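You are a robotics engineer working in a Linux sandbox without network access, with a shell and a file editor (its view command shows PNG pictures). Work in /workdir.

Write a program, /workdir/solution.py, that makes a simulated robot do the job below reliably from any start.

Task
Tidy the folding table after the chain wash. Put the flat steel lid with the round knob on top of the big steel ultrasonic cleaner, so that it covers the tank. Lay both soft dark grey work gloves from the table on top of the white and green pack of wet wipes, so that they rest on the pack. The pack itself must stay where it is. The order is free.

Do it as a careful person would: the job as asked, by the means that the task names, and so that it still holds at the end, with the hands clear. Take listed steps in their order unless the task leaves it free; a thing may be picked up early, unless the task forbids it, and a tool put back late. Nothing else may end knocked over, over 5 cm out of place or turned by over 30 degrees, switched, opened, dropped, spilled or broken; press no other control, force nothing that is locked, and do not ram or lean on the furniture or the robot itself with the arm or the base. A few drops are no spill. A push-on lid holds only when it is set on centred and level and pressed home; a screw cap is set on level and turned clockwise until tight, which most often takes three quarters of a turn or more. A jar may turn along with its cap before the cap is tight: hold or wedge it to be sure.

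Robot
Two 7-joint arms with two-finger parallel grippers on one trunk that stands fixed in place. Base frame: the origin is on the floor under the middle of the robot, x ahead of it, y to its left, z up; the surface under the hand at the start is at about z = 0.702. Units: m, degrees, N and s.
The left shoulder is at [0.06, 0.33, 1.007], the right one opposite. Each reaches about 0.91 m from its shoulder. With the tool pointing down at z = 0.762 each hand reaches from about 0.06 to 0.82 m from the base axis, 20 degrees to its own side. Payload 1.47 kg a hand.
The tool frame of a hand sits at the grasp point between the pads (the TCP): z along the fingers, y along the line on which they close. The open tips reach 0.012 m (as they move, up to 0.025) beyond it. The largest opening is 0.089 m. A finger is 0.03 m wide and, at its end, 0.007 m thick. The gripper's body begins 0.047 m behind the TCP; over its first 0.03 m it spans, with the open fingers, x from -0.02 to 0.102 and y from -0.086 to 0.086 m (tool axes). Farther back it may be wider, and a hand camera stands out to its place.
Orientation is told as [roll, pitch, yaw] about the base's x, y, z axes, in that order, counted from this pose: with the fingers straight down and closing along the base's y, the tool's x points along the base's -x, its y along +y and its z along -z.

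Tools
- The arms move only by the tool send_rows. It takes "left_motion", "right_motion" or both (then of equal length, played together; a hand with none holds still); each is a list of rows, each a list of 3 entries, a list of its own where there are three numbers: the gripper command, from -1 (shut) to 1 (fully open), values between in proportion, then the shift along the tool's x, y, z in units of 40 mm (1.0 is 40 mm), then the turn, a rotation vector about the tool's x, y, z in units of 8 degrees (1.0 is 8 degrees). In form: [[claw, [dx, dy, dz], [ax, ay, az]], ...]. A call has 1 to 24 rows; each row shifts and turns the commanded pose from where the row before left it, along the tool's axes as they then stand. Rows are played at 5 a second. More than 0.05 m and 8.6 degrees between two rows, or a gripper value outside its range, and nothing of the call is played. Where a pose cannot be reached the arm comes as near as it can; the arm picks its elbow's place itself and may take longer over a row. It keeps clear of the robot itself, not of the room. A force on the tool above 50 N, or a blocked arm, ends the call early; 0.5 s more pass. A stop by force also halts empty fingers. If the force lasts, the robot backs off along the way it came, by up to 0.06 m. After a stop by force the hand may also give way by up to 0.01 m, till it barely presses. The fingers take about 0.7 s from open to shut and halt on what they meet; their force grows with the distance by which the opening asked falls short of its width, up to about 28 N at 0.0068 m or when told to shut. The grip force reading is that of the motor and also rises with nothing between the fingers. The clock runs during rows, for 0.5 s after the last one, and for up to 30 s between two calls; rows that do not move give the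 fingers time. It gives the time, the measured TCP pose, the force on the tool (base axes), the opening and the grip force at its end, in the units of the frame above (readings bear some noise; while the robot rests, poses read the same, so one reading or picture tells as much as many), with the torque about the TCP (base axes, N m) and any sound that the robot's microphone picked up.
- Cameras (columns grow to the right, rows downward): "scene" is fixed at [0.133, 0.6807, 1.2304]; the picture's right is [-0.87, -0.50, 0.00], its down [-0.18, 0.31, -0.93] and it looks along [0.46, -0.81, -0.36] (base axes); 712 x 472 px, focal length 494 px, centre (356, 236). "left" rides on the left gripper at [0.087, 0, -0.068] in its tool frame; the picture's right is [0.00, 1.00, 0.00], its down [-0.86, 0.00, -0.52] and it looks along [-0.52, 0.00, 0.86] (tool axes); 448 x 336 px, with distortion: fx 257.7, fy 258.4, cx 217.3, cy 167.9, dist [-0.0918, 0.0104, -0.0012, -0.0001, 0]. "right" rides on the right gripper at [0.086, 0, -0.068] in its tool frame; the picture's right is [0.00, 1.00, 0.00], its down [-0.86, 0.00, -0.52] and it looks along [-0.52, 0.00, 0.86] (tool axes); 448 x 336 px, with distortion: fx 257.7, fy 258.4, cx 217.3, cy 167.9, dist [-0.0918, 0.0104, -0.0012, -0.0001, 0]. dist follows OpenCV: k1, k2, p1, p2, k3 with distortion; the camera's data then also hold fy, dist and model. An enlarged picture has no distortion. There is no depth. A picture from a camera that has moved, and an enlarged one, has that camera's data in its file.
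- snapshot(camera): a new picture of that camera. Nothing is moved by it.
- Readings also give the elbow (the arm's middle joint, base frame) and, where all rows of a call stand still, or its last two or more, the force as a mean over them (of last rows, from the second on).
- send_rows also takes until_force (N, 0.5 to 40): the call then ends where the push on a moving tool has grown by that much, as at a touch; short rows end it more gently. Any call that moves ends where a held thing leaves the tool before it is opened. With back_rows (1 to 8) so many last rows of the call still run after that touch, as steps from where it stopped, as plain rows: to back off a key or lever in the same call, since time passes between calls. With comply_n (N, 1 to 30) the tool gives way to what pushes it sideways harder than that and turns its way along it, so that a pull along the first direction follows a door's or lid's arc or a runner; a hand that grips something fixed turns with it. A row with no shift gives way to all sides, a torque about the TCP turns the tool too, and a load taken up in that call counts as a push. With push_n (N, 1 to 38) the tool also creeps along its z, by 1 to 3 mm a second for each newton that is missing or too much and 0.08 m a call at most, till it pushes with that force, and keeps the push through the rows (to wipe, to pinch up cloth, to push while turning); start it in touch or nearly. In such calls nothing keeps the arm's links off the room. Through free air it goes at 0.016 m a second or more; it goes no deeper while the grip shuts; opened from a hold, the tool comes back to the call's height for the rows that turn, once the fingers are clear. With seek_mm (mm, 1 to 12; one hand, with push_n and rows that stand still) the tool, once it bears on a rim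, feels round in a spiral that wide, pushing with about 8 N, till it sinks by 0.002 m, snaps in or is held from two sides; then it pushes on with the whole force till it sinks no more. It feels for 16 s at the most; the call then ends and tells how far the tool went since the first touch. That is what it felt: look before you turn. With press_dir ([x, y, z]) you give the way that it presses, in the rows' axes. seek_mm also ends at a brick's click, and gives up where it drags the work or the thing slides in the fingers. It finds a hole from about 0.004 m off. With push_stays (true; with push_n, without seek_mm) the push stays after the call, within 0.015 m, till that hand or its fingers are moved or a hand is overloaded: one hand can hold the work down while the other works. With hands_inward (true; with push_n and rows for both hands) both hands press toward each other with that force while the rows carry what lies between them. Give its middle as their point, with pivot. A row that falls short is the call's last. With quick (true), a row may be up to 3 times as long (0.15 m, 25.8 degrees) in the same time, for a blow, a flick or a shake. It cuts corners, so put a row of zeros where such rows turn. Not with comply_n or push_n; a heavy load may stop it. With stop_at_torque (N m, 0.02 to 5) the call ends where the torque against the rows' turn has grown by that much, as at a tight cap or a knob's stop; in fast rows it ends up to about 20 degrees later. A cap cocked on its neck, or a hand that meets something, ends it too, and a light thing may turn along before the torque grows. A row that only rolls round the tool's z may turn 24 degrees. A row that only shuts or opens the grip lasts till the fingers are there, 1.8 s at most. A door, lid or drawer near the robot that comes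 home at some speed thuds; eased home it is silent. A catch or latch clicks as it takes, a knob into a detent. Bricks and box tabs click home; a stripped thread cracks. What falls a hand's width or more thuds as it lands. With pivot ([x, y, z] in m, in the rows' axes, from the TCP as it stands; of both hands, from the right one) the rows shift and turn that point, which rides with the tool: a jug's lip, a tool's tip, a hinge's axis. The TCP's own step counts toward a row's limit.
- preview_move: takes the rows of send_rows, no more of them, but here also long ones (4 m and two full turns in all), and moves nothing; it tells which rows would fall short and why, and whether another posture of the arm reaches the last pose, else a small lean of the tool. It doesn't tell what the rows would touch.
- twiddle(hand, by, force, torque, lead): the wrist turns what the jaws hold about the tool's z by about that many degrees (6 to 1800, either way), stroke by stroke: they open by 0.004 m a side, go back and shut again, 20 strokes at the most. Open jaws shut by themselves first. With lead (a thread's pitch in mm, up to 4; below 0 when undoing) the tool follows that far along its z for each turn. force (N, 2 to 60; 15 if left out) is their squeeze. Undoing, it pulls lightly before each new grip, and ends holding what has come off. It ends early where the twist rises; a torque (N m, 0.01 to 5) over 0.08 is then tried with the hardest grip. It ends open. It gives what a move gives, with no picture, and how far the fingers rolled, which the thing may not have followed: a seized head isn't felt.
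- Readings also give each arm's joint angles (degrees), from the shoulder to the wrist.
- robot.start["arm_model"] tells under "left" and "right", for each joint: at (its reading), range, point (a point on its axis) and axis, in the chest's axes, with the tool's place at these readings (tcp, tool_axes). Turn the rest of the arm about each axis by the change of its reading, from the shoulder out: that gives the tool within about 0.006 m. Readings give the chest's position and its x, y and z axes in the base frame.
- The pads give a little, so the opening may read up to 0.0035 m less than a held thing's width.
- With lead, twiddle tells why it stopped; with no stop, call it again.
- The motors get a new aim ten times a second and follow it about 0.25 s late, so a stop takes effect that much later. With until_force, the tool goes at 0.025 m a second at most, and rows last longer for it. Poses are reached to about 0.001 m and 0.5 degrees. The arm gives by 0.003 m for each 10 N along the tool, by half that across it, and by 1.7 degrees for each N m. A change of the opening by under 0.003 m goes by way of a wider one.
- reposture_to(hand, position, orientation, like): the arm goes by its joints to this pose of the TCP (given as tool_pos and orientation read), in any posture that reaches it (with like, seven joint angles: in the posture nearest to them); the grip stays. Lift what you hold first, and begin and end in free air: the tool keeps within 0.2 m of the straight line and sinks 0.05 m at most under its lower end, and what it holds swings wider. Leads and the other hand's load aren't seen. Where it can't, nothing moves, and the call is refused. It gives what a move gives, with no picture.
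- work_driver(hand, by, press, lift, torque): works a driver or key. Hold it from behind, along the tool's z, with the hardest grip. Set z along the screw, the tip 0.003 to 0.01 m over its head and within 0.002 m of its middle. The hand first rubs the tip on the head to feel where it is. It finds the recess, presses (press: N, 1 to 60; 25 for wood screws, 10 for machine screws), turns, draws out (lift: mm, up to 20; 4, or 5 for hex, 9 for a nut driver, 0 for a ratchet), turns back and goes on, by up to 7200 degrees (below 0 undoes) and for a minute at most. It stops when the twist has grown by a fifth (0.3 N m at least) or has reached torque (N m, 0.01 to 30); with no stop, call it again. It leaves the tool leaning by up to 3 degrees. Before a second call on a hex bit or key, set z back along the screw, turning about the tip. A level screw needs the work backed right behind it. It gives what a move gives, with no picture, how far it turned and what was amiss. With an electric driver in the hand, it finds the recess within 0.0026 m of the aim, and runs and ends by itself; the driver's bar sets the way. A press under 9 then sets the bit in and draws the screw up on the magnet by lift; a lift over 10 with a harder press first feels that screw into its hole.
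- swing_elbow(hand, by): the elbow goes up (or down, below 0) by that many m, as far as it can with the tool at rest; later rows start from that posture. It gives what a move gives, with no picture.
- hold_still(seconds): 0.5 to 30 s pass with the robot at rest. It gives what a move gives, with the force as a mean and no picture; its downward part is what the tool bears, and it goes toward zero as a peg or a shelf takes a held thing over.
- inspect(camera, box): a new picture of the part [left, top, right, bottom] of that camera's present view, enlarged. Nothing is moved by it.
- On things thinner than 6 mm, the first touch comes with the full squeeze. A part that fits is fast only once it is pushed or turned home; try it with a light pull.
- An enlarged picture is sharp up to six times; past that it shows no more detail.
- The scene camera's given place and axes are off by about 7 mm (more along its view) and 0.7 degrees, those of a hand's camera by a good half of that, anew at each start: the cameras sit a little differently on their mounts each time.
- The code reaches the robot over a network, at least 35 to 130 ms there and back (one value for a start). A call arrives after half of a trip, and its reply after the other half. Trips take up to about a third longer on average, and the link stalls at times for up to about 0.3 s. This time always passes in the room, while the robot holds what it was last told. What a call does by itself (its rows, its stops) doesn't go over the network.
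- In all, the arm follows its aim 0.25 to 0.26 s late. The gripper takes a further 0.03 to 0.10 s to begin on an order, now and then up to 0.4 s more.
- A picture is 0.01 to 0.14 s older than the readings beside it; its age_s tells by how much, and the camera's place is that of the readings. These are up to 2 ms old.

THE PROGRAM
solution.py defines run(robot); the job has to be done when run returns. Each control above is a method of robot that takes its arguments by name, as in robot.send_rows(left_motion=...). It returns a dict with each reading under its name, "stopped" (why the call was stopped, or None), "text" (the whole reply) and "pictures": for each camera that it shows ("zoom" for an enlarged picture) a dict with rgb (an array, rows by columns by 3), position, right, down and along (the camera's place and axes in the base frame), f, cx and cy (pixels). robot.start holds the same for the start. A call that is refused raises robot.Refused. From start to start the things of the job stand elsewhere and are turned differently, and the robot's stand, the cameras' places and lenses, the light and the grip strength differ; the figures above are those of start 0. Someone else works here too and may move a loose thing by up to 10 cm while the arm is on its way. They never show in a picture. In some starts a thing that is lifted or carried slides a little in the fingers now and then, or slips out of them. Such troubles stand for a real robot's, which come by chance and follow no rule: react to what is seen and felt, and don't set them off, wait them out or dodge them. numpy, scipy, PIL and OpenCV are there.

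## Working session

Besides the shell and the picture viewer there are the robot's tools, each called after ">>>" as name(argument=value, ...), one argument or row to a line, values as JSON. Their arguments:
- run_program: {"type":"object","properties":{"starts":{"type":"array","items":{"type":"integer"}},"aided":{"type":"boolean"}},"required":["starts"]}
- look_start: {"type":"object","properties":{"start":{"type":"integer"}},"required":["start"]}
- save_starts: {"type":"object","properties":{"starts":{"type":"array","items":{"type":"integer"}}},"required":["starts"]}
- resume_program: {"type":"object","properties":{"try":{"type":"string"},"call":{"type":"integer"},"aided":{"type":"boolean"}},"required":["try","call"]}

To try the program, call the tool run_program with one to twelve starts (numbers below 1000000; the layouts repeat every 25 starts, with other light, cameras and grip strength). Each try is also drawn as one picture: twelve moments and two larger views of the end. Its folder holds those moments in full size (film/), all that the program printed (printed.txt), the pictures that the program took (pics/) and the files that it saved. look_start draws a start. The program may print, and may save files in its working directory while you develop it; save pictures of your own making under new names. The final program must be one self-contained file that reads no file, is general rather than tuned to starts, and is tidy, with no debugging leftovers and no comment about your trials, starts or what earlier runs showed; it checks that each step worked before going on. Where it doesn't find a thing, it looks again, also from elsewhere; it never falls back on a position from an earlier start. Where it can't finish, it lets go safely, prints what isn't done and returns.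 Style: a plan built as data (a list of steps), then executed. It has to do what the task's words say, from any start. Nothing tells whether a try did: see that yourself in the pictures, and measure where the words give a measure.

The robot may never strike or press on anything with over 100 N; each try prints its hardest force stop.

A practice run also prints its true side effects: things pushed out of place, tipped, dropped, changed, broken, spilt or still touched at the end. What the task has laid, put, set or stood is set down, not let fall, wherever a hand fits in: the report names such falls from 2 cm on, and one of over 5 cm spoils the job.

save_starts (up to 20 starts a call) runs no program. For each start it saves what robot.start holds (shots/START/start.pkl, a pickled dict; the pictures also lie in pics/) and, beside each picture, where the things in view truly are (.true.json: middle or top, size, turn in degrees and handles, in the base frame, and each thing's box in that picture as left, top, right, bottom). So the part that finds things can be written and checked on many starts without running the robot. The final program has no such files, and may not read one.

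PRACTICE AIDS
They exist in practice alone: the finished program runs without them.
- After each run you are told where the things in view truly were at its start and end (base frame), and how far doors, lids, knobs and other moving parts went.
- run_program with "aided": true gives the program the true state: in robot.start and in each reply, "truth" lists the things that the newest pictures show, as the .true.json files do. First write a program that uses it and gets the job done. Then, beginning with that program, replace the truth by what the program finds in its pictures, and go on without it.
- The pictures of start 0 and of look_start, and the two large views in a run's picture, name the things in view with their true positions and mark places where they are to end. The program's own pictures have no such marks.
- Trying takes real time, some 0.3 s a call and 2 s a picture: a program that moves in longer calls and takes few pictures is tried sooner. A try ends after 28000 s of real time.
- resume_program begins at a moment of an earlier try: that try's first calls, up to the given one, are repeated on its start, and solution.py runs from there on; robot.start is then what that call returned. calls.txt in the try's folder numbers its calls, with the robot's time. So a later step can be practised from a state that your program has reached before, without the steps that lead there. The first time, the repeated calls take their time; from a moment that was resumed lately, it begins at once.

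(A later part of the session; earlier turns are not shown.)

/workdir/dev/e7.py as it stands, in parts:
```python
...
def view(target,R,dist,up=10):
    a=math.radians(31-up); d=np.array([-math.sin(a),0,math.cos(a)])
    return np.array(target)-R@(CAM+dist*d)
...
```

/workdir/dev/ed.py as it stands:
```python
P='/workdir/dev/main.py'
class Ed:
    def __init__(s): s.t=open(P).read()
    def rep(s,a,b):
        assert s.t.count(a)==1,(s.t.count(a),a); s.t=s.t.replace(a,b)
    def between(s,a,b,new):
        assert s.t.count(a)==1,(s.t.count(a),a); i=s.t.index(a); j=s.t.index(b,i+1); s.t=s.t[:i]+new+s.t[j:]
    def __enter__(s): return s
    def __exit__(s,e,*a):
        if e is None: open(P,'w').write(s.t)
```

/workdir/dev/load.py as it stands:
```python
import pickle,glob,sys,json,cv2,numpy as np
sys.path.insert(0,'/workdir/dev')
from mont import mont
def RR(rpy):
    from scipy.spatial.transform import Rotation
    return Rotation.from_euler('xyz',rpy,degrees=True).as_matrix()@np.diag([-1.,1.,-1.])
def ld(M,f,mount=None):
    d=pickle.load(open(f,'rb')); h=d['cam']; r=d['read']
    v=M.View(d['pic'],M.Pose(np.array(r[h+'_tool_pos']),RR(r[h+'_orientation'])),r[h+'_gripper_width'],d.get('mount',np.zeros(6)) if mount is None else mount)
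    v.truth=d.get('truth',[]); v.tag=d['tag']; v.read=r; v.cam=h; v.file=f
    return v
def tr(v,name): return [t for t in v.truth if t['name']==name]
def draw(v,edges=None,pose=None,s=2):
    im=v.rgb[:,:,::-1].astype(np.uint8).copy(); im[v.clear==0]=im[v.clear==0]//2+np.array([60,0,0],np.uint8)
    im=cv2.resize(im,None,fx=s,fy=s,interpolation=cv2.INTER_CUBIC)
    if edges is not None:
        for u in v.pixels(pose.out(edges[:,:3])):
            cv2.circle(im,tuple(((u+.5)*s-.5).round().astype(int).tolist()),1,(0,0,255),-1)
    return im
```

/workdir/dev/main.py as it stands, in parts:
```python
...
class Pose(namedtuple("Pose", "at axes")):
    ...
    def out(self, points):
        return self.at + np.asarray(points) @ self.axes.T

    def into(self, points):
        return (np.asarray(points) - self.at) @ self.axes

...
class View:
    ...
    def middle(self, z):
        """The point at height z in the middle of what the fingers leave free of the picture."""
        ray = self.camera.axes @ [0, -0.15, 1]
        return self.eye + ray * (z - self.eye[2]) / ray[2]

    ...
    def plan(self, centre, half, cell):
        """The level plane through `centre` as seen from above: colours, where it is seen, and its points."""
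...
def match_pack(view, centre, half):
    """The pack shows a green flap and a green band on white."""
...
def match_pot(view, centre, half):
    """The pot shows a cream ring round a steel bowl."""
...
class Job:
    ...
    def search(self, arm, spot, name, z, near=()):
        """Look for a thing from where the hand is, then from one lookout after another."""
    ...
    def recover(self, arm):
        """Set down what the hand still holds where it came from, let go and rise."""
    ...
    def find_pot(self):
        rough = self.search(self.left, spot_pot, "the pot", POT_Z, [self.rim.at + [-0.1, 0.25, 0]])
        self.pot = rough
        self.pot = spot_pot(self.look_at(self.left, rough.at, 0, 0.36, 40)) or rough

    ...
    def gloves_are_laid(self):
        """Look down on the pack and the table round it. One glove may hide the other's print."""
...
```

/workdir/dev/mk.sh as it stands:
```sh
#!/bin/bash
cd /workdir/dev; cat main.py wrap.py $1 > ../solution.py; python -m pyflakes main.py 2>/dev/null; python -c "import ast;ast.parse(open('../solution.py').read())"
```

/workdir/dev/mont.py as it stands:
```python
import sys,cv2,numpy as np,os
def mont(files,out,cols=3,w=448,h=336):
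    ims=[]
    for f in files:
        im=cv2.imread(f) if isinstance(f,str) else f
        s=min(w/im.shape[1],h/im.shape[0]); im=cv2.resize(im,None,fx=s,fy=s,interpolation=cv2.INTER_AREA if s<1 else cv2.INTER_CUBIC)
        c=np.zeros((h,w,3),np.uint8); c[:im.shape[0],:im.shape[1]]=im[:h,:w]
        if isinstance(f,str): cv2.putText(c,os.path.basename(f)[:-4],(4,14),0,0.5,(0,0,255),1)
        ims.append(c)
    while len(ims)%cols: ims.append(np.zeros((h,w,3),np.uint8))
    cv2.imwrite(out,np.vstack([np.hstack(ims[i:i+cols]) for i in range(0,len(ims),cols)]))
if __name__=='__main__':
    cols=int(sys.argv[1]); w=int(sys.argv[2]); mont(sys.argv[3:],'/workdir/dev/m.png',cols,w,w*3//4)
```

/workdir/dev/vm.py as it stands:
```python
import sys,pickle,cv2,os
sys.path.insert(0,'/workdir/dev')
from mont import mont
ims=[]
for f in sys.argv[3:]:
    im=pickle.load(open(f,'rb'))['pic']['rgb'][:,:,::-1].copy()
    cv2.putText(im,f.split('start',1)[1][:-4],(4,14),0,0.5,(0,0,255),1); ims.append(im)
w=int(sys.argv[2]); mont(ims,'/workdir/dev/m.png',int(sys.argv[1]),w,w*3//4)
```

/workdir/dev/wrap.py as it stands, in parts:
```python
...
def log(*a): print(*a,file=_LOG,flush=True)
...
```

View /workdir/dev/m.png

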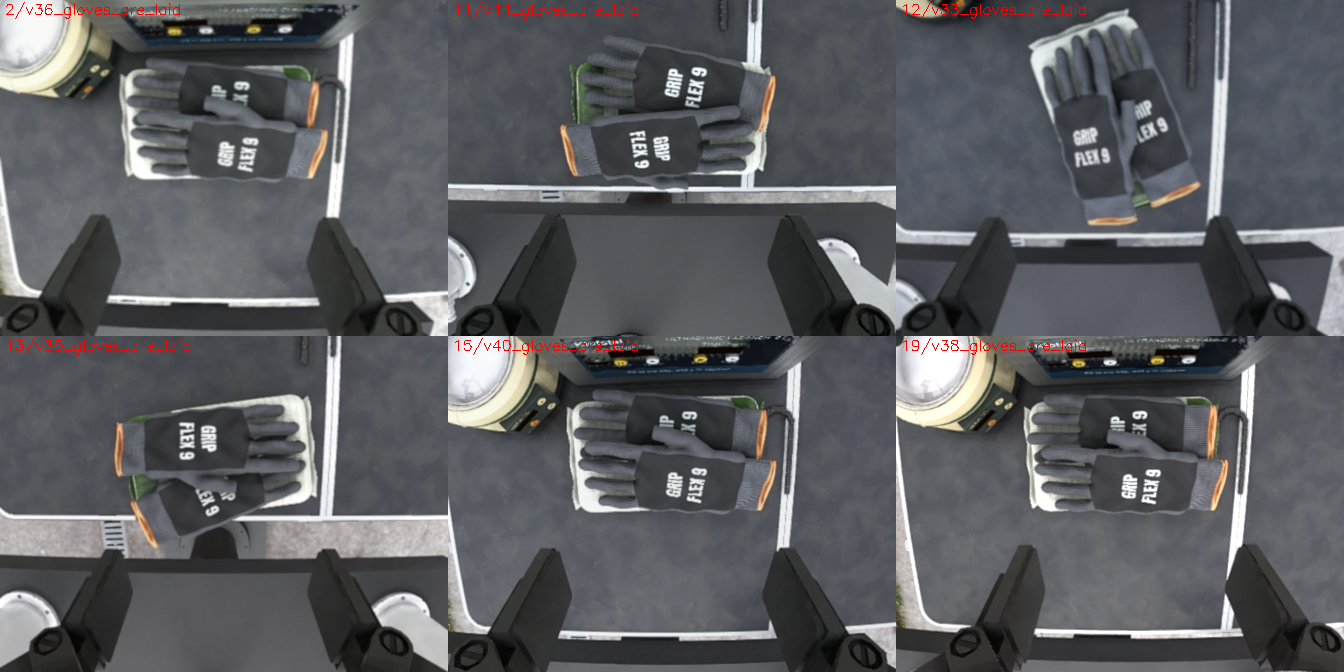

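```bash
cd /workdir/dev; python - <<'E'
from ed import Ed
with Ed() as e:
    e.rep("along.out([[-0.118, side * aside, 0], [-0.008, side * (0.022 + 0.2 * aside), 0]])","along.out([[-0.11, side * aside, 0], [0, side * (0.022 + 0.2 * aside), 0]])")
    e.rep('''            print(f"{task.name}: {trouble}")
            try:
                job.recover(task.arm)
            except Trouble as further:
                print(f"{task.name}: while letting go, {further}")
    return False
''','''            print(f"{task.name}: {trouble}")
            back_off(job, task)
    return False
''')
    e.rep('''def carry_out(job, task):''','''def back_off(job, task):
    """Let go and rise; a stop on the way calls for a second attempt."""
    for _ in range(2):
        try:
            return job.recover(task.arm)
        except Trouble as trouble:
            print(f"{task.name}: while letting go, {trouble}")


def carry_out(job, task):''')
E
./mk.sh; cat > sumr.py <<'E'
import sys,re,glob
for d in sys.argv[1:]:
    L=open(d+'/log.txt').read().split('\n'); print('==',d.split('/')[-1])
    for l in L:
        if l.startswith('TROUBLE') or 'stopped' in l and 'as much' not in l and 'in row' not in l: print('  ',l[:130])
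        elif l.startswith('  pinch_cuff'): print('   pinch',re.search(r'F \[.*?\] w \S+',l).group(0))
        elif l.startswith('STEP gloves_are_laid') and 'True' in l: print('  ',l.split(') ',1)[1][:120])
E
```

```text
(no output)
```

>>> run_program(
  starts=[16,17,18,20,21,23,24,22],
  aided=true,
)

```text
start 16: the program ran to its end; ended at 190 s after 106 calls; force stops 0; side effects: none; picture: runs/032_start16/film.png
truly, at the start (base frame, m): steel lid middle [0.426, -0.455, 0.716], turned -129.0 degrees; cleaner rim top [0.718, -0.061, 0.964], turned -88.0 degrees; work glove middle [0.506, 0.204, 0.726]; wet wipes pack middle [0.459, -0.049, 0.744], turned -34.0 degrees; work glove middle [0.501, 0.212, 0.71]; wire dipping basket middle [0.655, 0.209, 0.97], turned -90.0 degrees; wipes flap middle [0.472, -0.044, 0.791], turned to -0.0 degrees (shut 0.0, open 150.0)
truly, at the end (base frame, m): steel lid middle [0.717, -0.062, 0.969], turned 2.0 degrees; cleaner rim top [0.718, -0.061, 0.964], turned -88.0 degrees; work glove middle [0.44, -0.081, 0.799]; wet wipes pack middle [0.459, -0.049, 0.744], turned -34.0 degrees; work glove middle [0.47, -0.023, 0.81]; wire dipping basket middle [0.655, 0.209, 0.97], turned -90.0 degrees
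truly, parts that move: wipes flap turns from 0 (shut) to 150 (open) degrees: -0 at the start, -0 to -0 on the way, -0 at the end; twenty-four chain link turns from 0 (shut) to 80 (open) degrees: -0 at the start, -0 to -0 on the way, -0 at the end; twenty-three chain link turns from 0 (shut) to 80 (open) degrees: 0 at the start, 0 to 0 on the way, 0 at the end; twenty-one chain link turns from 0 (shut) to 80 (open) degrees: 0 at the start, 0 to 0 on the way, 0 at the end; nineteen chain link turns from 0 (shut) to 80 (open) degrees: -0 at the start, -0 to -0 on the way, -0 at the end; seventeen chain link turns from 0 (shut) to 80 (open) degrees: -0 at the start, -0 to -0 on the way, -0 at the end; three chain link turns from 0 (shut) to 80 (open) degrees: -0 at the start, -0 to -0 on the way, -0 at the end; five chain link turns from 0 (shut) to 80 (open) degrees: -0 at the start, -0 to -0 on the way, -0 at the end
The lid covers the tank and both gloves lie on the pack.

start 17: the program ran to its end; ended at 271 s after 146 calls; force stops 0; side effects: none; picture: runs/032_start17/film.png
truly, at the start (base frame, m): steel lid middle [0.494, -0.34, 0.716], turned 92.0 degrees; cleaner rim top [0.718, 0.039, 0.964], turned -88.0 degrees; work glove middle [0.506, 0.304, 0.726]; wet wipes pack middle [0.422, 0.049, 0.744], turned 176.0 degrees; work glove middle [0.501, 0.312, 0.71]; wire dipping basket middle [0.655, 0.309, 0.97], turned -90.0 degrees; wipes flap middle [0.413, 0.039, 0.791], turned to -0.0 degrees (shut 0.0, open 150.0)
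truly, at the end (base frame, m): steel lid middle [0.718, 0.041, 0.969], turned -178.0 degrees; cleaner rim top [0.718, 0.039, 0.964], turned -88.0 degrees; work glove middle [0.414, 0.013, 0.8]; wet wipes pack middle [0.422, 0.049, 0.744], turned 176.0 degrees; work glove middle [0.415, 0.076, 0.81]; wire dipping basket middle [0.655, 0.309, 0.97], turned -90.0 degrees
truly, parts that move: wipes flap turns from 0 (shut) to 150 (open) degrees: -0 at the start, -0 to -0 on the way, -0 at the end; twenty-four chain link turns from 0 (shut) to 80 (open) degrees: -0 at the start, -0 to -0 on the way, -0 at the end; twenty-three chain link turns from 0 (shut) to 80 (open) degrees: 0 at the start, 0 to 0 on the way, 0 at the end; twenty-one chain link turns from 0 (shut) to 80 (open) degrees: 0 at the start, 0 to 0 on the way, 0 at the end; nineteen chain link turns from 0 (shut) to 80 (open) degrees: -0 at the start, -0 to -0 on the way, -0 at the end; seventeen chain link turns from 0 (shut) to 80 (open) degrees: -0 at the start, -0 to -0 on the way, -0 at the end; fifteen chain link turns from 0 (shut) to 80 (open) degrees: -0 at the start, -0 to -0 on the way, -0 at the end; three chain link turns from 0 (shut) to 80 (open) degrees: -0 at the start, -0 to -0 on the way, -0 at the end
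find the pot: the pot is nowhere to be seen
find the pot: the pot is nowhere to be seen
lay both gloves on the pack: the cuff has not arched up between the fingers
lay both gloves on the pack: the cuff has not arched up between the fingers
Not done: find the pot

start 18: the program ran to its end; ended at 201 s after 113 calls; force stops 0; side effects: none; picture: runs/032_start18/film.png
truly, at the start (base frame, m): steel lid middle [0.608, -0.35, 0.716], turned -90.0 degrees; cleaner rim top [0.718, -0.061, 0.964], turned -88.0 degrees; work glove middle [0.506, 0.204, 0.726]; wet wipes pack middle [0.355, -0.091, 0.744], turned 6.0 degrees; work glove middle [0.501, 0.212, 0.71]; wipes flap middle [0.362, -0.079, 0.791], turned to -0.0 degrees (shut 0.0, open 150.0); wire dipping basket middle [0.655, 0.209, 0.97], turned -90.0 degrees; length of bicycle chain middle [0.456, -0.2, 0.705], turned 0.0 degrees; time button middle [0.635, -0.125, 0.802], slid to -0.0 (shut 0.0, open 0.002); three chain link middle [0.482, -0.2, 0.705], turned to -0.0 degrees (shut 0.0, open 80.0); twenty-four chain link middle [0.469, -0.247, 0.705], turned to -0.0 degrees (shut 0.0, open 80.0); run button middle [0.634, -0.088, 0.802], slid to -0.0 (shut 0.0, open 0.002); twenty-three chain link middle [0.482, -0.247, 0.705], turned to 0.0 degrees (shut 0.0, open 80.0); five chain link middle [0.507, -0.2, 0.705], turned to -0.0 degrees (shut 0.0, open 80.0); twenty-one chain link middle [0.507, -0.248, 0.705], turned to 0.0 degrees (shut 0.0, open 80.0)
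truly, at the end (base frame, m): steel lid middle [0.718, -0.06, 0.969], turned 2.0 degrees; cleaner rim top [0.718, -0.061, 0.964], turned -88.0 degrees; work glove middle [0.363, -0.124, 0.799]; wet wipes pack middle [0.355, -0.091, 0.744], turned 6.0 degrees; work glove middle [0.351, -0.063, 0.81]; wire dipping basket middle [0.655, 0.209, 0.97], turned -90.0 degrees
truly, parts that move: wipes flap turns from 0 (shut) to 150 (open) degrees: -0 at the start, -0 to -0 on the way, -0 at the end; time button slides from 0 (shut) to 2 (open) mm: -0 at the start, -0 to -0 on the way, -0 at the end; three chain link turns from 0 (shut) to 80 (open) degrees: -0 at the start, -0 to -0 on the way, -0 at the end; twenty-four chain link turns from 0 (shut) to 80 (open) degrees: -0 at the start, -0 to -0 on the way, -0 at the end; run button slides from 0 (shut) to 2 (open) mm: -0 at the start, -0 to -0 on the way, -0 at the end; twenty-three chain link turns from 0 (shut) to 80 (open) degrees: 0 at the start, 0 to 0 on the way, 0 at the end; five chain link turns from 0 (shut) to 80 (open) degrees: -0 at the start, -0 to -0 on the way, -0 at the end; twenty-one chain link turns from 0 (shut) to 80 (open) degrees: 0 at the start, 0 to 0 on the way, 0 at the end
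put the lid on the cleaner: the lid is not where it was
The lid covers the tank and both gloves lie on the pack.

start 20: the program ran to its end; ended at 224 s after 121 calls; force stops 0; side effects: none; picture: runs/032_start20/film.png
truly, at the start (base frame, m): steel lid middle [0.508, -0.421, 0.716], turned 110.0 degrees; cleaner rim top [0.718, -0.061, 0.964], turned -88.0 degrees; work glove middle [0.506, 0.204, 0.726]; wet wipes pack middle [0.471, -0.021, 0.744], turned -2.0 degrees; work glove middle [0.501, 0.212, 0.71]; wipes flap middle [0.479, -0.01, 0.791], turned to -0.0 degrees (shut 0.0, open 150.0); time button middle [0.635, -0.125, 0.802], slid to -0.0 (shut 0.0, open 0.002); length of bicycle chain middle [0.456, -0.2, 0.705], turned 0.0 degrees; twenty-four chain link middle [0.469, -0.247, 0.705], turned to -0.0 degrees (shut 0.0, open 80.0); twenty-three chain link middle [0.482, -0.247, 0.705], turned to 0.0 degrees (shut 0.0, open 80.0); run button middle [0.634, -0.088, 0.802], slid to -0.0 (shut 0.0, open 0.002); three chain link middle [0.482, -0.2, 0.705], turned to -0.0 degrees (shut 0.0, open 80.0); wire dipping basket middle [0.655, 0.209, 0.97], turned -90.0 degrees; twenty-one chain link middle [0.507, -0.247, 0.705], turned to 0.0 degrees (shut 0.0, open 80.0); five chain link middle [0.507, -0.2, 0.705], turned to -0.0 degrees (shut 0.0, open 80.0); nineteen chain link middle [0.533, -0.247, 0.705], turned to -0.0 degrees (shut 0.0, open 80.0)
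truly, at the end (base frame, m): steel lid middle [0.718, -0.063, 0.969], turned -178.0 degrees; cleaner rim top [0.718, -0.061, 0.964], turned -88.0 degrees; work glove middle [0.465, -0.055, 0.799]; wet wipes pack middle [0.471, -0.021, 0.744], turned -2.0 degrees; work glove middle [0.464, 0.009, 0.81]; wire dipping basket middle [0.655, 0.209, 0.97], turned -90.0 degrees
truly, parts that move: wipes flap turns from 0 (shut) to 150 (open) degrees: -0 at the start, -0 to -0 on the way, -0 at the end; time button slides from 0 (shut) to 2 (open) mm: -0 at the start, -0 to -0 on the way, -0 at the end; twenty-four chain link turns from 0 (shut) to 80 (open) degrees: -0 at the start, -0 to -0 on the way, -0 at the end; twenty-three chain link turns from 0 (shut) to 80 (open) degrees: 0 at the start, 0 to 0 on the way, 0 at the end; run button slides from 0 (shut) to 2 (open) mm: -0 at the start, -0 to -0 on the way, -0 at the end; three chain link turns from 0 (shut) to 80 (open) degrees: -0 at the start, -0 to -0 on the way, -0 at the end; twenty-one chain link turns from 0 (shut) to 80 (open) degrees: 0 at the start, 0 to 0 on the way, 0 at the end; five chain link turns from 0 (shut) to 80 (open) degrees: -0 at the start, -0 to -0 on the way, -0 at the end
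lay both gloves on the pack: the cuff has not arched up between the fingers
The lid covers the tank and both gloves lie on the pack.

start 21: the program ran to its end; ended at 199 s after 116 calls; force stops 0; side effects: none; picture: runs/032_start21/film.png
truly, at the start (base frame, m): steel lid middle [0.608, -0.35, 0.716], turned -90.0 degrees; cleaner rim top [0.718, -0.061, 0.964], turned -88.0 degrees; work glove middle [0.506, 0.204, 0.726]; wet wipes pack middle [0.349, -0.052, 0.744], turned -162.0 degrees; work glove middle [0.501, 0.212, 0.71]; wire dipping basket middle [0.655, 0.209, 0.97], turned -90.0 degrees; wipes flap middle [0.345, -0.065, 0.791], turned to -0.0 degrees (shut 0.0, open 150.0); dome lid middle [0.655, 0.209, 0.833], turned -90.0 degrees; heat button middle [0.631, 0.007, 0.802], slid to -0.0 (shut 0.0, open 0.002); temperature button middle [0.632, -0.031, 0.802], slid to -0.0 (shut 0.0, open 0.002)
truly, at the end (base frame, m): steel lid middle [0.719, -0.061, 0.969], turned 2.0 degrees; cleaner rim top [0.718, -0.061, 0.964], turned -88.0 degrees; work glove middle [0.35, -0.087, 0.8]; wet wipes pack middle [0.349, -0.052, 0.744], turned -162.0 degrees; work glove middle [0.332, -0.03, 0.811]; wire dipping basket middle [0.655, 0.209, 0.97], turned -90.0 degrees
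truly, parts that move: wipes flap turns from 0 (shut) to 150 (open) degrees: -0 at the start, -0 to -0 on the way, -0 at the end; heat button slides from 0 (shut) to 2 (open) mm: -0 at the start, -0 to -0 on the way, -0 at the end; temperature button slides from 0 (shut) to 2 (open) mm: -0 at the start, -0 to -0 on the way, -0 at the end; drain valve turns from 0 (shut) to 90 (open) degrees: -0 at the start, -0 to -0 on the way, 0 at the end; time button slides from 0 (shut) to 2 (open) mm: -0 at the start, -0 to -0 on the way, -0 at the end; run button slides from 0 (shut) to 2 (open) mm: -0 at the start, -0 to -0 on the way, -0 at the end; fifteen chain link turns from 0 (shut) to 80 (open) degrees: -0 at the start, -0 to -0 on the way, -0 at the end; seventeen chain link turns from 0 (shut) to 80 (open) degrees: -0 at the start, -0 to -0 on the way, -0 at the end
find the pot: the pot is nowhere to be seen
find the pot: the pot is nowhere to be seen
Not done: find the pot

start 23: the program ran to its end; ended at 193 s after 104 calls; force stops 0; side effects: none; picture: runs/032_start23/film.png
truly, at the start (base frame, m): steel lid middle [0.608, -0.35, 0.716], turned -90.0 degrees; cleaner rim top [0.718, -0.061, 0.964], turned -88.0 degrees; work glove middle [0.506, 0.204, 0.726]; wet wipes pack middle [0.462, -0.047, 0.744], turned -146.0 degrees; work glove middle [0.501, 0.212, 0.71]; wipes flap middle [0.461, -0.061, 0.791], turned to -0.0 degrees (shut 0.0, open 150.0); wire dipping basket middle [0.655, 0.209, 0.97], turned -90.0 degrees; time button middle [0.635, -0.125, 0.802], slid to -0.0 (shut 0.0, open 0.002)
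truly, at the end (base frame, m): steel lid middle [0.719, -0.062, 0.969], turned 2.0 degrees; cleaner rim top [0.718, -0.061, 0.964], turned -88.0 degrees; work glove middle [0.484, -0.077, 0.8]; wet wipes pack middle [0.462, -0.047, 0.744], turned -146.0 degrees; work glove middle [0.439, -0.03, 0.81]; wire dipping basket middle [0.655, 0.209, 0.97], turned -90.0 degrees
truly, parts that move: wipes flap turns from 0 (shut) to 150 (open) degrees: -0 at the start, -0 to -0 on the way, -0 at the end; time button slides from 0 (shut) to 2 (open) mm: -0 at the start, -0 to -0 on the way, -0 at the end; run button slides from 0 (shut) to 2 (open) mm: -0 at the start, -0 to -0 on the way, -0 at the end; seventeen chain link turns from 0 (shut) to 80 (open) degrees: -0 at the start, -0 to -0 on the way, -0 at the end; nineteen chain link turns from 0 (shut) to 80 (open) degrees: -0 at the start, -0 to -0 on the way, -0 at the end; thirteen chain link turns from 0 (shut) to 80 (open) degrees: -0 at the start, -0 to -0 on the way, -0 at the end; twenty-one chain link turns from 0 (shut) to 80 (open) degrees: 0 at the start, 0 to 0 on the way, 0 at the end; twenty-three chain link turns from 0 (shut) to 80 (open) degrees: 0 at the start, 0 to 0 on the way, 0 at the end
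The lid covers the tank and both gloves lie on the pack.

start 24: the program ran to its end; ended at 204 s after 110 calls; force stops 0; side effects: none; picture: runs/032_start24/film.png
truly, at the start (base frame, m): steel lid middle [0.658, -0.3, 0.716], turned -90.0 degrees; cleaner rim top [0.768, -0.011, 0.964], turned -88.0 degrees; work glove middle [0.556, 0.254, 0.726]; wet wipes pack middle [0.346, 0.103, 0.744], turned 144.0 degrees; work glove middle [0.551, 0.262, 0.71]; wipes flap middle [0.333, 0.099, 0.791], turned to -0.0 degrees (shut 0.0, open 150.0)
truly, at the end (base frame, m): steel lid middle [0.768, -0.011, 0.969], turned 2.0 degrees; cleaner rim top [0.768, -0.011, 0.964], turned -88.0 degrees; work glove middle [0.327, 0.07, 0.8]; wet wipes pack middle [0.346, 0.103, 0.744], turned 144.0 degrees; work glove middle [0.352, 0.13, 0.81]; wire dipping basket middle [0.705, 0.259, 0.97], turned -90.0 degrees
truly, parts that move: wipes flap turns from 0 (shut) to 150 (open) degrees: -0 at the start, -0 to -0 on the way, -0 at the end; drain valve turns from 0 (shut) to 90 (open) degrees: -0 at the start, -0 to -0 on the way, 0 at the end; time button slides from 0 (shut) to 2 (open) mm: -0 at the start, -0 to -0 on the way, -0 at the end; run button slides from 0 (shut) to 2 (open) mm: -0 at the start, -0 to -0 on the way, -0 at the end; twenty-one chain link turns from 0 (shut) to 80 (open) degrees: 0 at the start, 0 to 0 on the way, 0 at the end; twenty-three chain link turns from 0 (shut) to 80 (open) degrees: 0 at the start, 0 to 0 on the way, 0 at the end; seven chain link turns from 0 (shut) to 80 (open) degrees: -0 at the start, -0 to -0 on the way, -0 at the end; twenty-four chain link turns from 0 (shut) to 80 (open)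 degrees: -0 at the start, -0 to -0 on the way, -0 at the end
The lid covers the tank and both gloves lie on the pack.

start 22: the program ran to its end; ended at 230 s after 127 calls; force stops 0; side effects: none; picture: runs/032_start22/film.png
truly, at the start (base frame, m): steel lid middle [0.413, -0.376, 0.716], turned 92.0 degrees; cleaner rim top [0.718, 0.039, 0.964], turned -88.0 degrees; work glove middle [0.506, 0.304, 0.726]; wet wipes pack middle [0.336, 0.112, 0.744], turned 85.0 degrees; work glove middle [0.501, 0.312, 0.71]; wipes flap middle [0.326, 0.121, 0.791], turned to -0.0 degrees (shut 0.0, open 150.0); time button middle [0.635, -0.025, 0.802], slid to -0.0 (shut 0.0, open 0.002); run button middle [0.634, 0.012, 0.802], slid to -0.0 (shut 0.0, open 0.002); wire dipping basket middle [0.655, 0.309, 0.97], turned -90.0 degrees; length of bicycle chain middle [0.456, -0.1, 0.705], turned 0.0 degrees; three chain link middle [0.482, -0.1, 0.705], turned to -0.0 degrees (shut 0.0, open 80.0); temperature button middle [0.632, 0.069, 0.802], slid to -0.0 (shut 0.0, open 0.002); twenty-four chain link middle [0.469, -0.147, 0.705], turned to -0.0 degrees (shut 0.0, open 80.0); twenty-three chain link middle [0.482, -0.147, 0.705], turned to 0.0 degrees (shut 0.0, open 80.0)
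truly, at the end (base frame, m): steel lid middle [0.718, 0.038, 0.969], turned -178.0 degrees; cleaner rim top [0.718, 0.039, 0.964], turned -88.0 degrees; work glove middle [0.366, 0.102, 0.799]; wet wipes pack middle [0.336, 0.112, 0.744], turned 85.0 degrees; work glove middle [0.308, 0.108, 0.812]; wire dipping basket middle [0.655, 0.309, 0.97], turned -90.0 degrees; wipes flap middle [0.326, 0.121, 0.791], turned to -0.0 degrees (shut 0.0, open 150.0)
truly, parts that move: wipes flap turns from 0 (shut) to 150 (open) degrees: -0 at the start, -0 to -0 on the way, -0 at the end; time button slides from 0 (shut) to 2 (open) mm: -0 at the start, -0 to -0 on the way, -0 at the end; run button slides from 0 (shut) to 2 (open) mm: -0 at the start, -0 to -0 on the way, -0 at the end; three chain link turns from 0 (shut) to 80 (open) degrees: -0 at the start, -0 to -0 on the way, -0 at the end; temperature button slides from 0 (shut) to 2 (open) mm: -0 at the start, -0 to -0 on the way, -0 at the end; twenty-four chain link turns from 0 (shut) to 80 (open) degrees: -0 at the start, -0 to -0 on the way, -0 at the end; twenty-three chain link turns from 0 (shut) to 80 (open) degrees: 0 at the start, 0 to 0 on the way, 0 at the end; twenty-one chain link turns from 0 (shut) to 80 (open) degrees: 0 at the start, 0 to 0 on the way, 0 at the end
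put the lid on the cleaner: the lid is not where it was
The lid covers the tank and both gloves lie on the pack.
```

```bash
cd /workdir/dev; python sumr.py ../runs/032_*; python vm.py 4 336 $(ls /workdir/runs/032_start17/v*find_pot.pkl | head -4) $(ls /workdir/runs/032_start21/v*find_pot.pkl | head -4)
```

```text
== 032_start16
   pinch F [0.3, 0.1, -0.1] w 0.0128
   pinch F [0.3, -0.2, -0.2] w 0.0132
   True [([-9.1, 34.6, 18.2], -6)]
== 032_start17
   TROUBLE find_pot the pot is nowhere to be seen
   TROUBLE find_pot the pot is nowhere to be seen
   pinch F [-0.1, -1.9, 11.0] w 0.0083
   TROUBLE pinch_cuff the cuff has not arched up between the fingers
   pinch F [-1.7, -0.5, 12.4] w 0.0065
   TROUBLE pinch_cuff the cuff has not arched up between the fingers
   pinch F [0.3, -0.1, 0.5] w 0.0131
   pinch F [-0.1, -1.0, 0.8] w 0.0134
   True [([10.5, -34.7, 18.4], 174)]
== 032_start18
   TROUBLE grasp_lid the lid is not where it was
   pinch F [-0.3, 0.5, -0.4] w 0.0124
   pinch F [-0.7, -0.5, 2.5] w 0.0125
   True [([-5.7, 36.2, 16.8], -11)]
== 032_start20
   pinch F [0.5, -0.4, -0.3] w 0.0126
   pinch F [-1.3, -0.4, 0.4] w 0.0178
   TROUBLE pinch_cuff the cuff has not arched up between the fingers
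   pinch F [0.3, 0.3, 2.6] w 0.0121
   True [([-10.6, 37.7, 16.4], -6)]
== 032_start21
   TROUBLE find_pot the pot is nowhere to be seen
   TROUBLE find_pot the pot is nowhere to be seen
   pinch F [-0.1, 0.0, 1.0] w 0.0123
   pinch F [-1.0, 0.9, 2.9] w 0.0126
   True [([11.1, -35.5, 19.4], 172)]
== 032_start22
   TROUBLE grasp_lid the lid is not where it was
   pinch F [0.1, 0.1, 0.4] w 0.0128
   pinch F [1.9, 0.4, 1.7] w 0.0126
   True [([-9.7, 34.2, 20.8], -7)]
== 032_start23
   pinch F [-0.3, 0.3, -0.2] w 0.0125
   pinch F [-0.4, -0.3, 3.9] w 0.0142
   True [([12.6, -35.2, 14.8], 174)]
== 032_start24
   pinch F [-0.2, 0.6, 0.2] w 0.0129
   pinch F [0.9, -0.3, 0.2] w 0.0125
   True [([13.3, -33.8, 15.3], 173)]
```

View /workdir/dev/m.png

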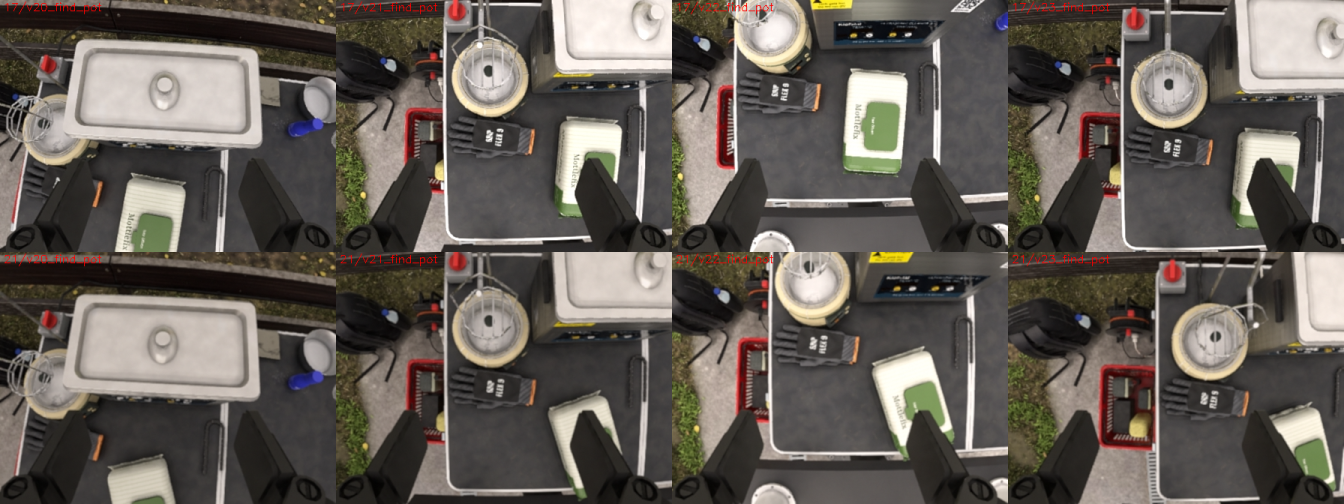

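```bash
cd /workdir/dev; cat > t25.py <<'E'
from load import *
import main as M
for d in sorted(glob.glob('../runs/0[23]*')):
    fs=sorted(glob.glob(d+'/v*find_pot.pkl'))
    if len(fs)<2: continue
    v=ld(M,fs[1]); t=tr(v,'wire dipping basket')
    if not t: continue
    c=np.r_[t[0]['centre'][:2],M.POT_Z]
    rgb,seen,pts=v.plan(c,0.1,0.002); r=np.linalg.norm(pts-c,axis=2)
    ring=np.median(rgb[(r>.074)&(r<.086)&seen],0); inner=np.median(rgb[(r>.062)&(r<.072)&seen],0)
    im=v.rgb[v.clear>0]; L=np.log(im+8); ch=L-L[:,1:2]; med=np.median(ch,0)
    br=im.mean(1)>150; medb=np.median(ch[br],0)
    f=lambda c:np.round(100*(np.log(c+8)-np.log(c[1]+8)))[[0,2]].astype(int)
    print(d[8:].ljust(12),ring.astype(int),f(ring),inner.astype(int),f(inner),'med',np.round(100*med)[[0,2]],'bright',np.round(100*medb)[[0,2]],round(M.match_pot(v,v.middle(M.POT_Z),0.3)[0],2))
E
python t25.py
```

```text
021_start10  [184 180 158] [  2 -12] [150 149 145] [ 0 -2] med [-1.  1.] bright [-1.  0.] 0.74
021_start5   [219 215 186] [  2 -14] [174 175 165] [-1 -5] med [-2. -1.] bright [-1. -1.] 0.57
021_start6   [210 201 183] [ 4 -9] [168 164 163] [ 2 -1] med [1. 3.] bright [1. 2.] 0.71
021_start7   [191 185 160] [  3 -14] [153 152 144] [ 0 -5] med [-1. -1.] bright [ 0. -1.] 0.61
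021_start8   [193 192 181] [ 0 -6] [157 160 163] [-2  2] med [-3.  6.] bright [-2.  4.] 0.64
021_start9   [192 183 160] [  4 -13] [155 152 143] [ 2 -6] med [ 0. -1.] bright [ 1. -2.] 0.52
029_start11  [194 191 172] [  1 -10] [157 159 157] [-1 -1] med [-3.  3.] bright [-2.  2.] 0.75
029_start12  [192 190 179] [ 1 -6] [155 159 162] [-2  2] med [-3.  6.] bright [-3.  4.] 0.63
029_start13  [193 185 166] [  4 -10] [155 153 150] [ 1 -2] med [0. 2.] bright [0. 1.] 0.75
029_start14  [173 168 150] [  3 -11] [139 138 135] [ 0 -2] med [-1.  2.] bright [-1.  1.] 0.73
029_start2   [196 193 173] [  1 -11] [159 160 153] [-1 -4] med [-2.  0.] bright [-1. -0.] 0.79
029_start22  [184 183 164] [  1 -10] [147 150 145] [-2 -3] med [-3.  1.] bright [-2.  0.] 0.76
030_start2   [197 193 172] [  2 -11] [160 160 154] [ 0 -4] med [-2.  0.] bright [-1. -0.] 0.78
031_start11  [201 199 179] [  1 -10] [162 164 162] [-1 -1] med [-2.  3.] bright [-2.  2.] 0.75
031_start12  [176 175 162] [ 1 -7] [143 146 150] [-2  2] med [-3.  6.] bright [-3.  4.] 0.64
031_start13  [194 188 171] [ 3 -9] [158 155 152] [ 2 -2] med [0. 2.] bright [0. 1.] 0.77
031_start15  [195 190 171] [  2 -11] [157 157 155] [ 0 -1] med [-1.  2.] bright [-1.  2.] 0.74
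031_start19  [198 190 170] [  4 -11] [161 157 153] [ 2 -3] med [0. 1.] bright [1. 1.] 0.75
031_start2   [205 201 178] [  2 -12] [166 167 160] [ 0 -4] med [-2.  0.] bright [-1. -0.] 0.8
032_start16  [173 174 162] [-1 -7] [137 141 144] [-3  2] med [-4.  5.] bright [-3.  4.] 0.65
032_start17  [213 198 172] [  7 -14] [173 164 153] [ 5 -6] med [ 4. -2.] bright [ 4. -3.] 0.44
032_start18  [204 200 185] [ 2 -8] [165 167 168] [-1  0] med [-3.  5.] bright [-2.  3.] 0.69
032_start20  [219 215 197] [ 2 -8] [174 174 173] [ 0 -1] med [-2.  3.] bright [-1.  1.] 0.71
032_start21  [180 165 140] [  9 -15] [148 138 126] [ 6 -8] med [ 5. -4.] bright [ 5. -4.] 0.3
032_start22  [207 205 183] [  1 -11] [163 165 159] [-1 -3] med [-3.  1.] bright [-2.  0.] 0.76
032_start23  [164 163 147] [  0 -10] [128 131 129] [-2 -2] med [-4.  2.] bright [-3.  2.] 0.71
032_start24  [186 178 159] [  4 -11] [151 148 142] [ 2 -4] med [0. 0.] bright [ 0. -0.] 0.67
```

```bash
cd /workdir/dev; python - <<'E'
from ed import Ed
with Ed() as e:
    e.rep('''    """The pot shows a cream ring round a steel bowl."""''','''    """The pot shows a cream ring round a steel bowl. Cream is yellower than most of the picture, in any light."""''')
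    e.rep('''    red, green, blue = np.moveaxis(rgb, -1, 0)
    is_cream = (green > 1.08 * blue) & (red > 0.97 * green) & (red < 1.18 * green) & (red > 130)
''','''    colours = view.rgb[view.clear > 0] + 8
    red, green, blue = np.moveaxis(rgb / np.median(colours / colours[:, 1:2], axis=0), -1, 0)
    is_cream = (green > 1.085 * blue) & (red > 0.98 * green) & (red < 1.15 * green) & (red > 115)
''')
E
cat > t26.py <<'E'
from load import *
import main as M
for d in sorted(glob.glob('../runs/0[23]*')):
    fs=sorted(glob.glob(d+'/v*find_pot.pkl'))
    if len(fs)<2 or '029' in d: continue
    o=[]
    for f in fs[1:3]:
        v=ld(M,f); t=tr(v,'wire dipping basket')
        s,p=M.match_pot(v,v.middle(M.POT_Z),0.3); o+=[round(s,2),np.round(1000*(p.at[:2]-t[0]['centre'][:2])).astype(int).tolist() if t else None]
    v=ld(M,sorted(glob.glob(d+'/v*gloves_are_laid.pkl'))[0]); s,p=M.match_pack(v,v.middle(M.PACK_Z),0.25)
    rgb,seen,pts=v.plan(p.at,0.12,0.003); loc=p.into(pts); w=rgb[(np.abs(loc[...,0]+0.08)<0.02)&(np.abs(loc[...,1])<0.05)].min(1)
    print(d[8:].ljust(12),o,'pack',round(s,2),np.percentile(w,[10,50]).round())
E
python t26.py
```

```text
021_start10  [0.73, [0, 1], 0.76, [-1, 2]] pack 0.91 [237. 242.]
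021_start5   [0.69, [1, 0], 0.7, [-1, -1]] pack 0.15 [ 78. 152.]
021_start6   [0.75, [0, 0], 0.74, [1, -1]] pack 0.91 [237. 244.]
021_start7   [0.68, [2, 0], 0.67, [0, 0]] pack 0.9 [247. 251.]
021_start8   [0.75, [-3, 0], 0.72, [-4, 0]] pack 0.9 [254. 255.]
021_start9   [0.69, [-2, -1], 0.68, [-1, -1]] pack 0.92 [230. 238.]
030_start2   [0.78, [-2, 1], 0.79, [-1, 0]] pack 0.89 [240. 245.]
031_start11  [0.75, [0, 2], 0.74, [-1, 0]] pack 0.92 [253. 254.]
031_start12  [0.8, [0, 0], 0.81, [-1, 1]] pack 0.91 [254. 255.]
031_start13  [0.78, [-1, 0], 0.74, [-1, 0]] pack 0.92 [254. 255.]
031_start15  [0.78, [-2, 0], 0.76, [-1, -1]] pack 0.88 [233. 238.]
031_start19  [0.74, [-1, 0], 0.8, [-1, 0]] pack 0.88 [245. 251.]
031_start2   [0.79, [-1, 0], 0.8, [-2, 1]] pack 0.87 [227. 231.]
032_start16  [0.74, [-1, 1], 0.75, [-2, -1]] pack 0.9 [240. 247.]
032_start17  [0.7, [-3, 2], 0.56, [-2, 2]] pack 0.89 [210. 217.]
032_start18  [0.76, [-1, 0], 0.75, [-2, -1]] pack 0.93 [254. 255.]
032_start20  [0.77, [1, 0], 0.8, [-2, 1]] pack 0.91 [239. 246.]
032_start21  [0.71, [-1, 0], 0.6, [-3, -3]] pack 0.9 [226. 229.]
032_start22  [0.77, [-1, 0], 0.71, [-3, 2]] pack 0.92 [254. 255.]
032_start23  [0.74, [1, 1], 0.7, [-1, 0]] pack 0.88 [208. 214.]
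032_start24  [0.68, [-1, 1], 0.66, [-2, 1]] pack 0.91 [226. 232.]
```

```bash
cd /workdir; grep -vE "look_at|pic " runs/032_start17/log.txt | sed -n '/STEP gloves_are_laid/,$p' | cut -c1-205 | head -36; grep -vE "look_at|pic " runs/032_start20/log.txt | grep -B7 -A3 "w 0.0178" | cut -c1-205;  cd dev; python vm.py 4 336 $(ls /workdir/runs/032_start17/v*straddle*.pkl) $(ls /workdir/runs/032_start20/v*straddle*.pkl) $(ls /workdir/runs/031_start19/v*straddle*.pkl | sed -n 2p)
```

```text
STEP gloves_are_laid pack=([419.1, 48.3, 792.0], 177.0, 0.0) False []
STEP find_glove cuff=([493.6, 198.1, 735.3], 81.6, 0.0)
STEP choose_cuff_grip [([498.8, 233.7, 730.8], 81.6, 0.0), 39.6]
STEP make_room
STEP choose_cuff_grip [([498.8, 233.7, 730.8], 81.6, 0.0), 39.6]
  straddle_cuff>travel 5 t 126.2 [499.3, 235.2, 770.1] [0.1, 0.4, -98.0] F [0.3, 0.6, -0.1] w 0.0887  
  straddle_cuff 11 t 129.0 [498.4, 232.7, 738.8] [0.1, -0.1, -98.1] F [0.2, 0.4, -0.6] w 0.0887  
  straddle_cuff 5 t 130.7 [499.3, 233.5, 732.2] [-0.2, -0.1, -98.4] F [0.2, 1.4, -0.8] w 0.0887  
STEP straddle_cuff cuff=([493.6, 198.1, 735.3], 81.6, 0.0)
STEP choose_sweep [-1000.0]
  pinch_cuff 11 t 134.4 [463.5, 237.3, 750.1] [0.2, -0.2, -98.8] F [-0.1, -1.9, 11.0] w 0.0083  [('gl', [474, 301, 744], 0.79), ('gl', [488, 315, 709], 0.72)]
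TROUBLE pinch_cuff the cuff has not arched up between the fingers
  recover 10 t 141.6 [464.1, 236.3, 753.9] [0.6, 0.0, -98.9] F [-0.8, -0.7, -0.6] w 0.0891  [('gl', [471, 303, 726], 0.737), ('gl', [486, 314, 710], 0.72)]
  recover 6 t 143.3 [462.5, 238.9, 864.1] [-0.2, 0.0, -98.8] F [0.6, 0.3, 0.5] w 0.0891  
STEP recover
STEP gloves_are_laid pack=([421.1, 50.3, 792.0], 177.0, 0.0) False []
STEP find_glove cuff=([457.1, 197.0, 734.9], 81.4, 0.0)
STEP choose_cuff_grip [([462.5, 232.6, 730.4], 81.4, 0.0), 44.6]
STEP make_room
STEP choose_cuff_grip [([462.5, 232.6, 730.4], 81.4, 0.0), 44.6]
  straddle_cuff>travel 5 t 158.7 [463.4, 232.9, 770.2] [0.1, 0.1, -98.9] F [0.2, 0.9, 1.6] w 0.0891  
  straddle_cuff 11 t 161.5 [462.0, 233.0, 736.6] [0.1, 0.1, -98.4] F [-0.1, -0.6, 0.5] w 0.0891  
  straddle_cuff 3 t 162.8 [462.6, 232.7, 733.5] [0.1, 0.1, -98.4] F [0.7, -0.8, 0.6] w 0.0891  
STEP straddle_cuff cuff=([457.1, 197.0, 734.9], 81.4, 0.0)
STEP choose_sweep [1000.0]
  pinch_cuff 11 t 166.4 [503.6, 225.6, 752.1] [0.3, 0.1, -98.8] F [-1.7, -0.5, 12.4] w 0.0065  [('gl', [512, 290, 744], 0.797), ('gl', [501, 312, 710], 0.722)]
TROUBLE pinch_cuff the cuff has not arched up between the fingers
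  recover 10 t 173.8 [505.2, 224.7, 755.8] [0.7, 0.2, -99.0] F [0.4, 0.0, -0.6] w 0.0885  [('gl', [511, 295, 726], 0.737), ('gl', [505, 308, 710], 0.72)]
  recover 6 t 175.7 [502.0, 228.1, 865.9] [0.2, 0.2, -98.5] F [-0.1, -0.3, 0.2] w 0.0885  
STEP recover
STEP gloves_are_laid pack=([420.1, 49.3, 792.0], 177.0, 0.0) False []
STEP find_glove cuff=([500.5, 189.0, 735.4], 83.1, 0.0)
STEP choose_cuff_grip [([504.8, 224.7, 730.8], 83.1, 0.0), 32.5]
STEP make_room
STEP choose_cuff_grip [([504.8, 224.7, 730.8], 83.1, 0.0), 32.5]
  straddle_cuff>travel 5 t 193.1 [506.1, 225.5, 771.0] [-0.1, 0.3, -96.6] F [-0.3, -0.6, -0.5] w 0.0885  
STEP make_room
STEP choose_cuff_grip [([440.8, 149.1, 714.0], 85.5, 0.0), 24.3]
  straddle_cuff>travel 5 t 151.7 [439.2, 149.3, 754.6] [0.0, 0.1, -94.3] F [0.7, -0.6, 0.8] w 0.0888  
  straddle_cuff 12 t 154.6 [440.9, 148.0, 720.3] [0.0, 0.0, -94.3] F [-0.8, -0.4, 0.2] w 0.0888  
  straddle_cuff 7 t 156.6 [441.6, 149.8, 714.3] [0.0, 0.0, -94.3] F [-0.4, 0.5, 0.2] w 0.0888 stopped in row 6 (left hand): the force on the tool changed by as much as was asked; the c 
STEP straddle_cuff cuff=([438.1, 113.2, 717.3], 85.5, 0.0)
STEP choose_sweep [-1000.0]
  pinch_cuff 11 t 159.8 [403.0, 152.4, 727.4] [-0.3, 0.0, -94.4] F [-1.3, -0.4, 0.4] w 0.0178  [('gl', [415, 218, 710], 0.721)]
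TROUBLE pinch_cuff the cuff has not arched up between the fingers
  recover 9 t 166.0 [403.0, 152.5, 727.0] [-0.3, 0.0, -94.4] F [-0.3, -0.3, 0.7] w 0.0887  [('gl', [413, 219, 710], 0.72)]
  recover 6 t 167.8 [402.3, 152.4, 847.2] [-0.1, -0.1, -94.4] F [-0.4, 0.0, 0.4] w 0.0887  
```

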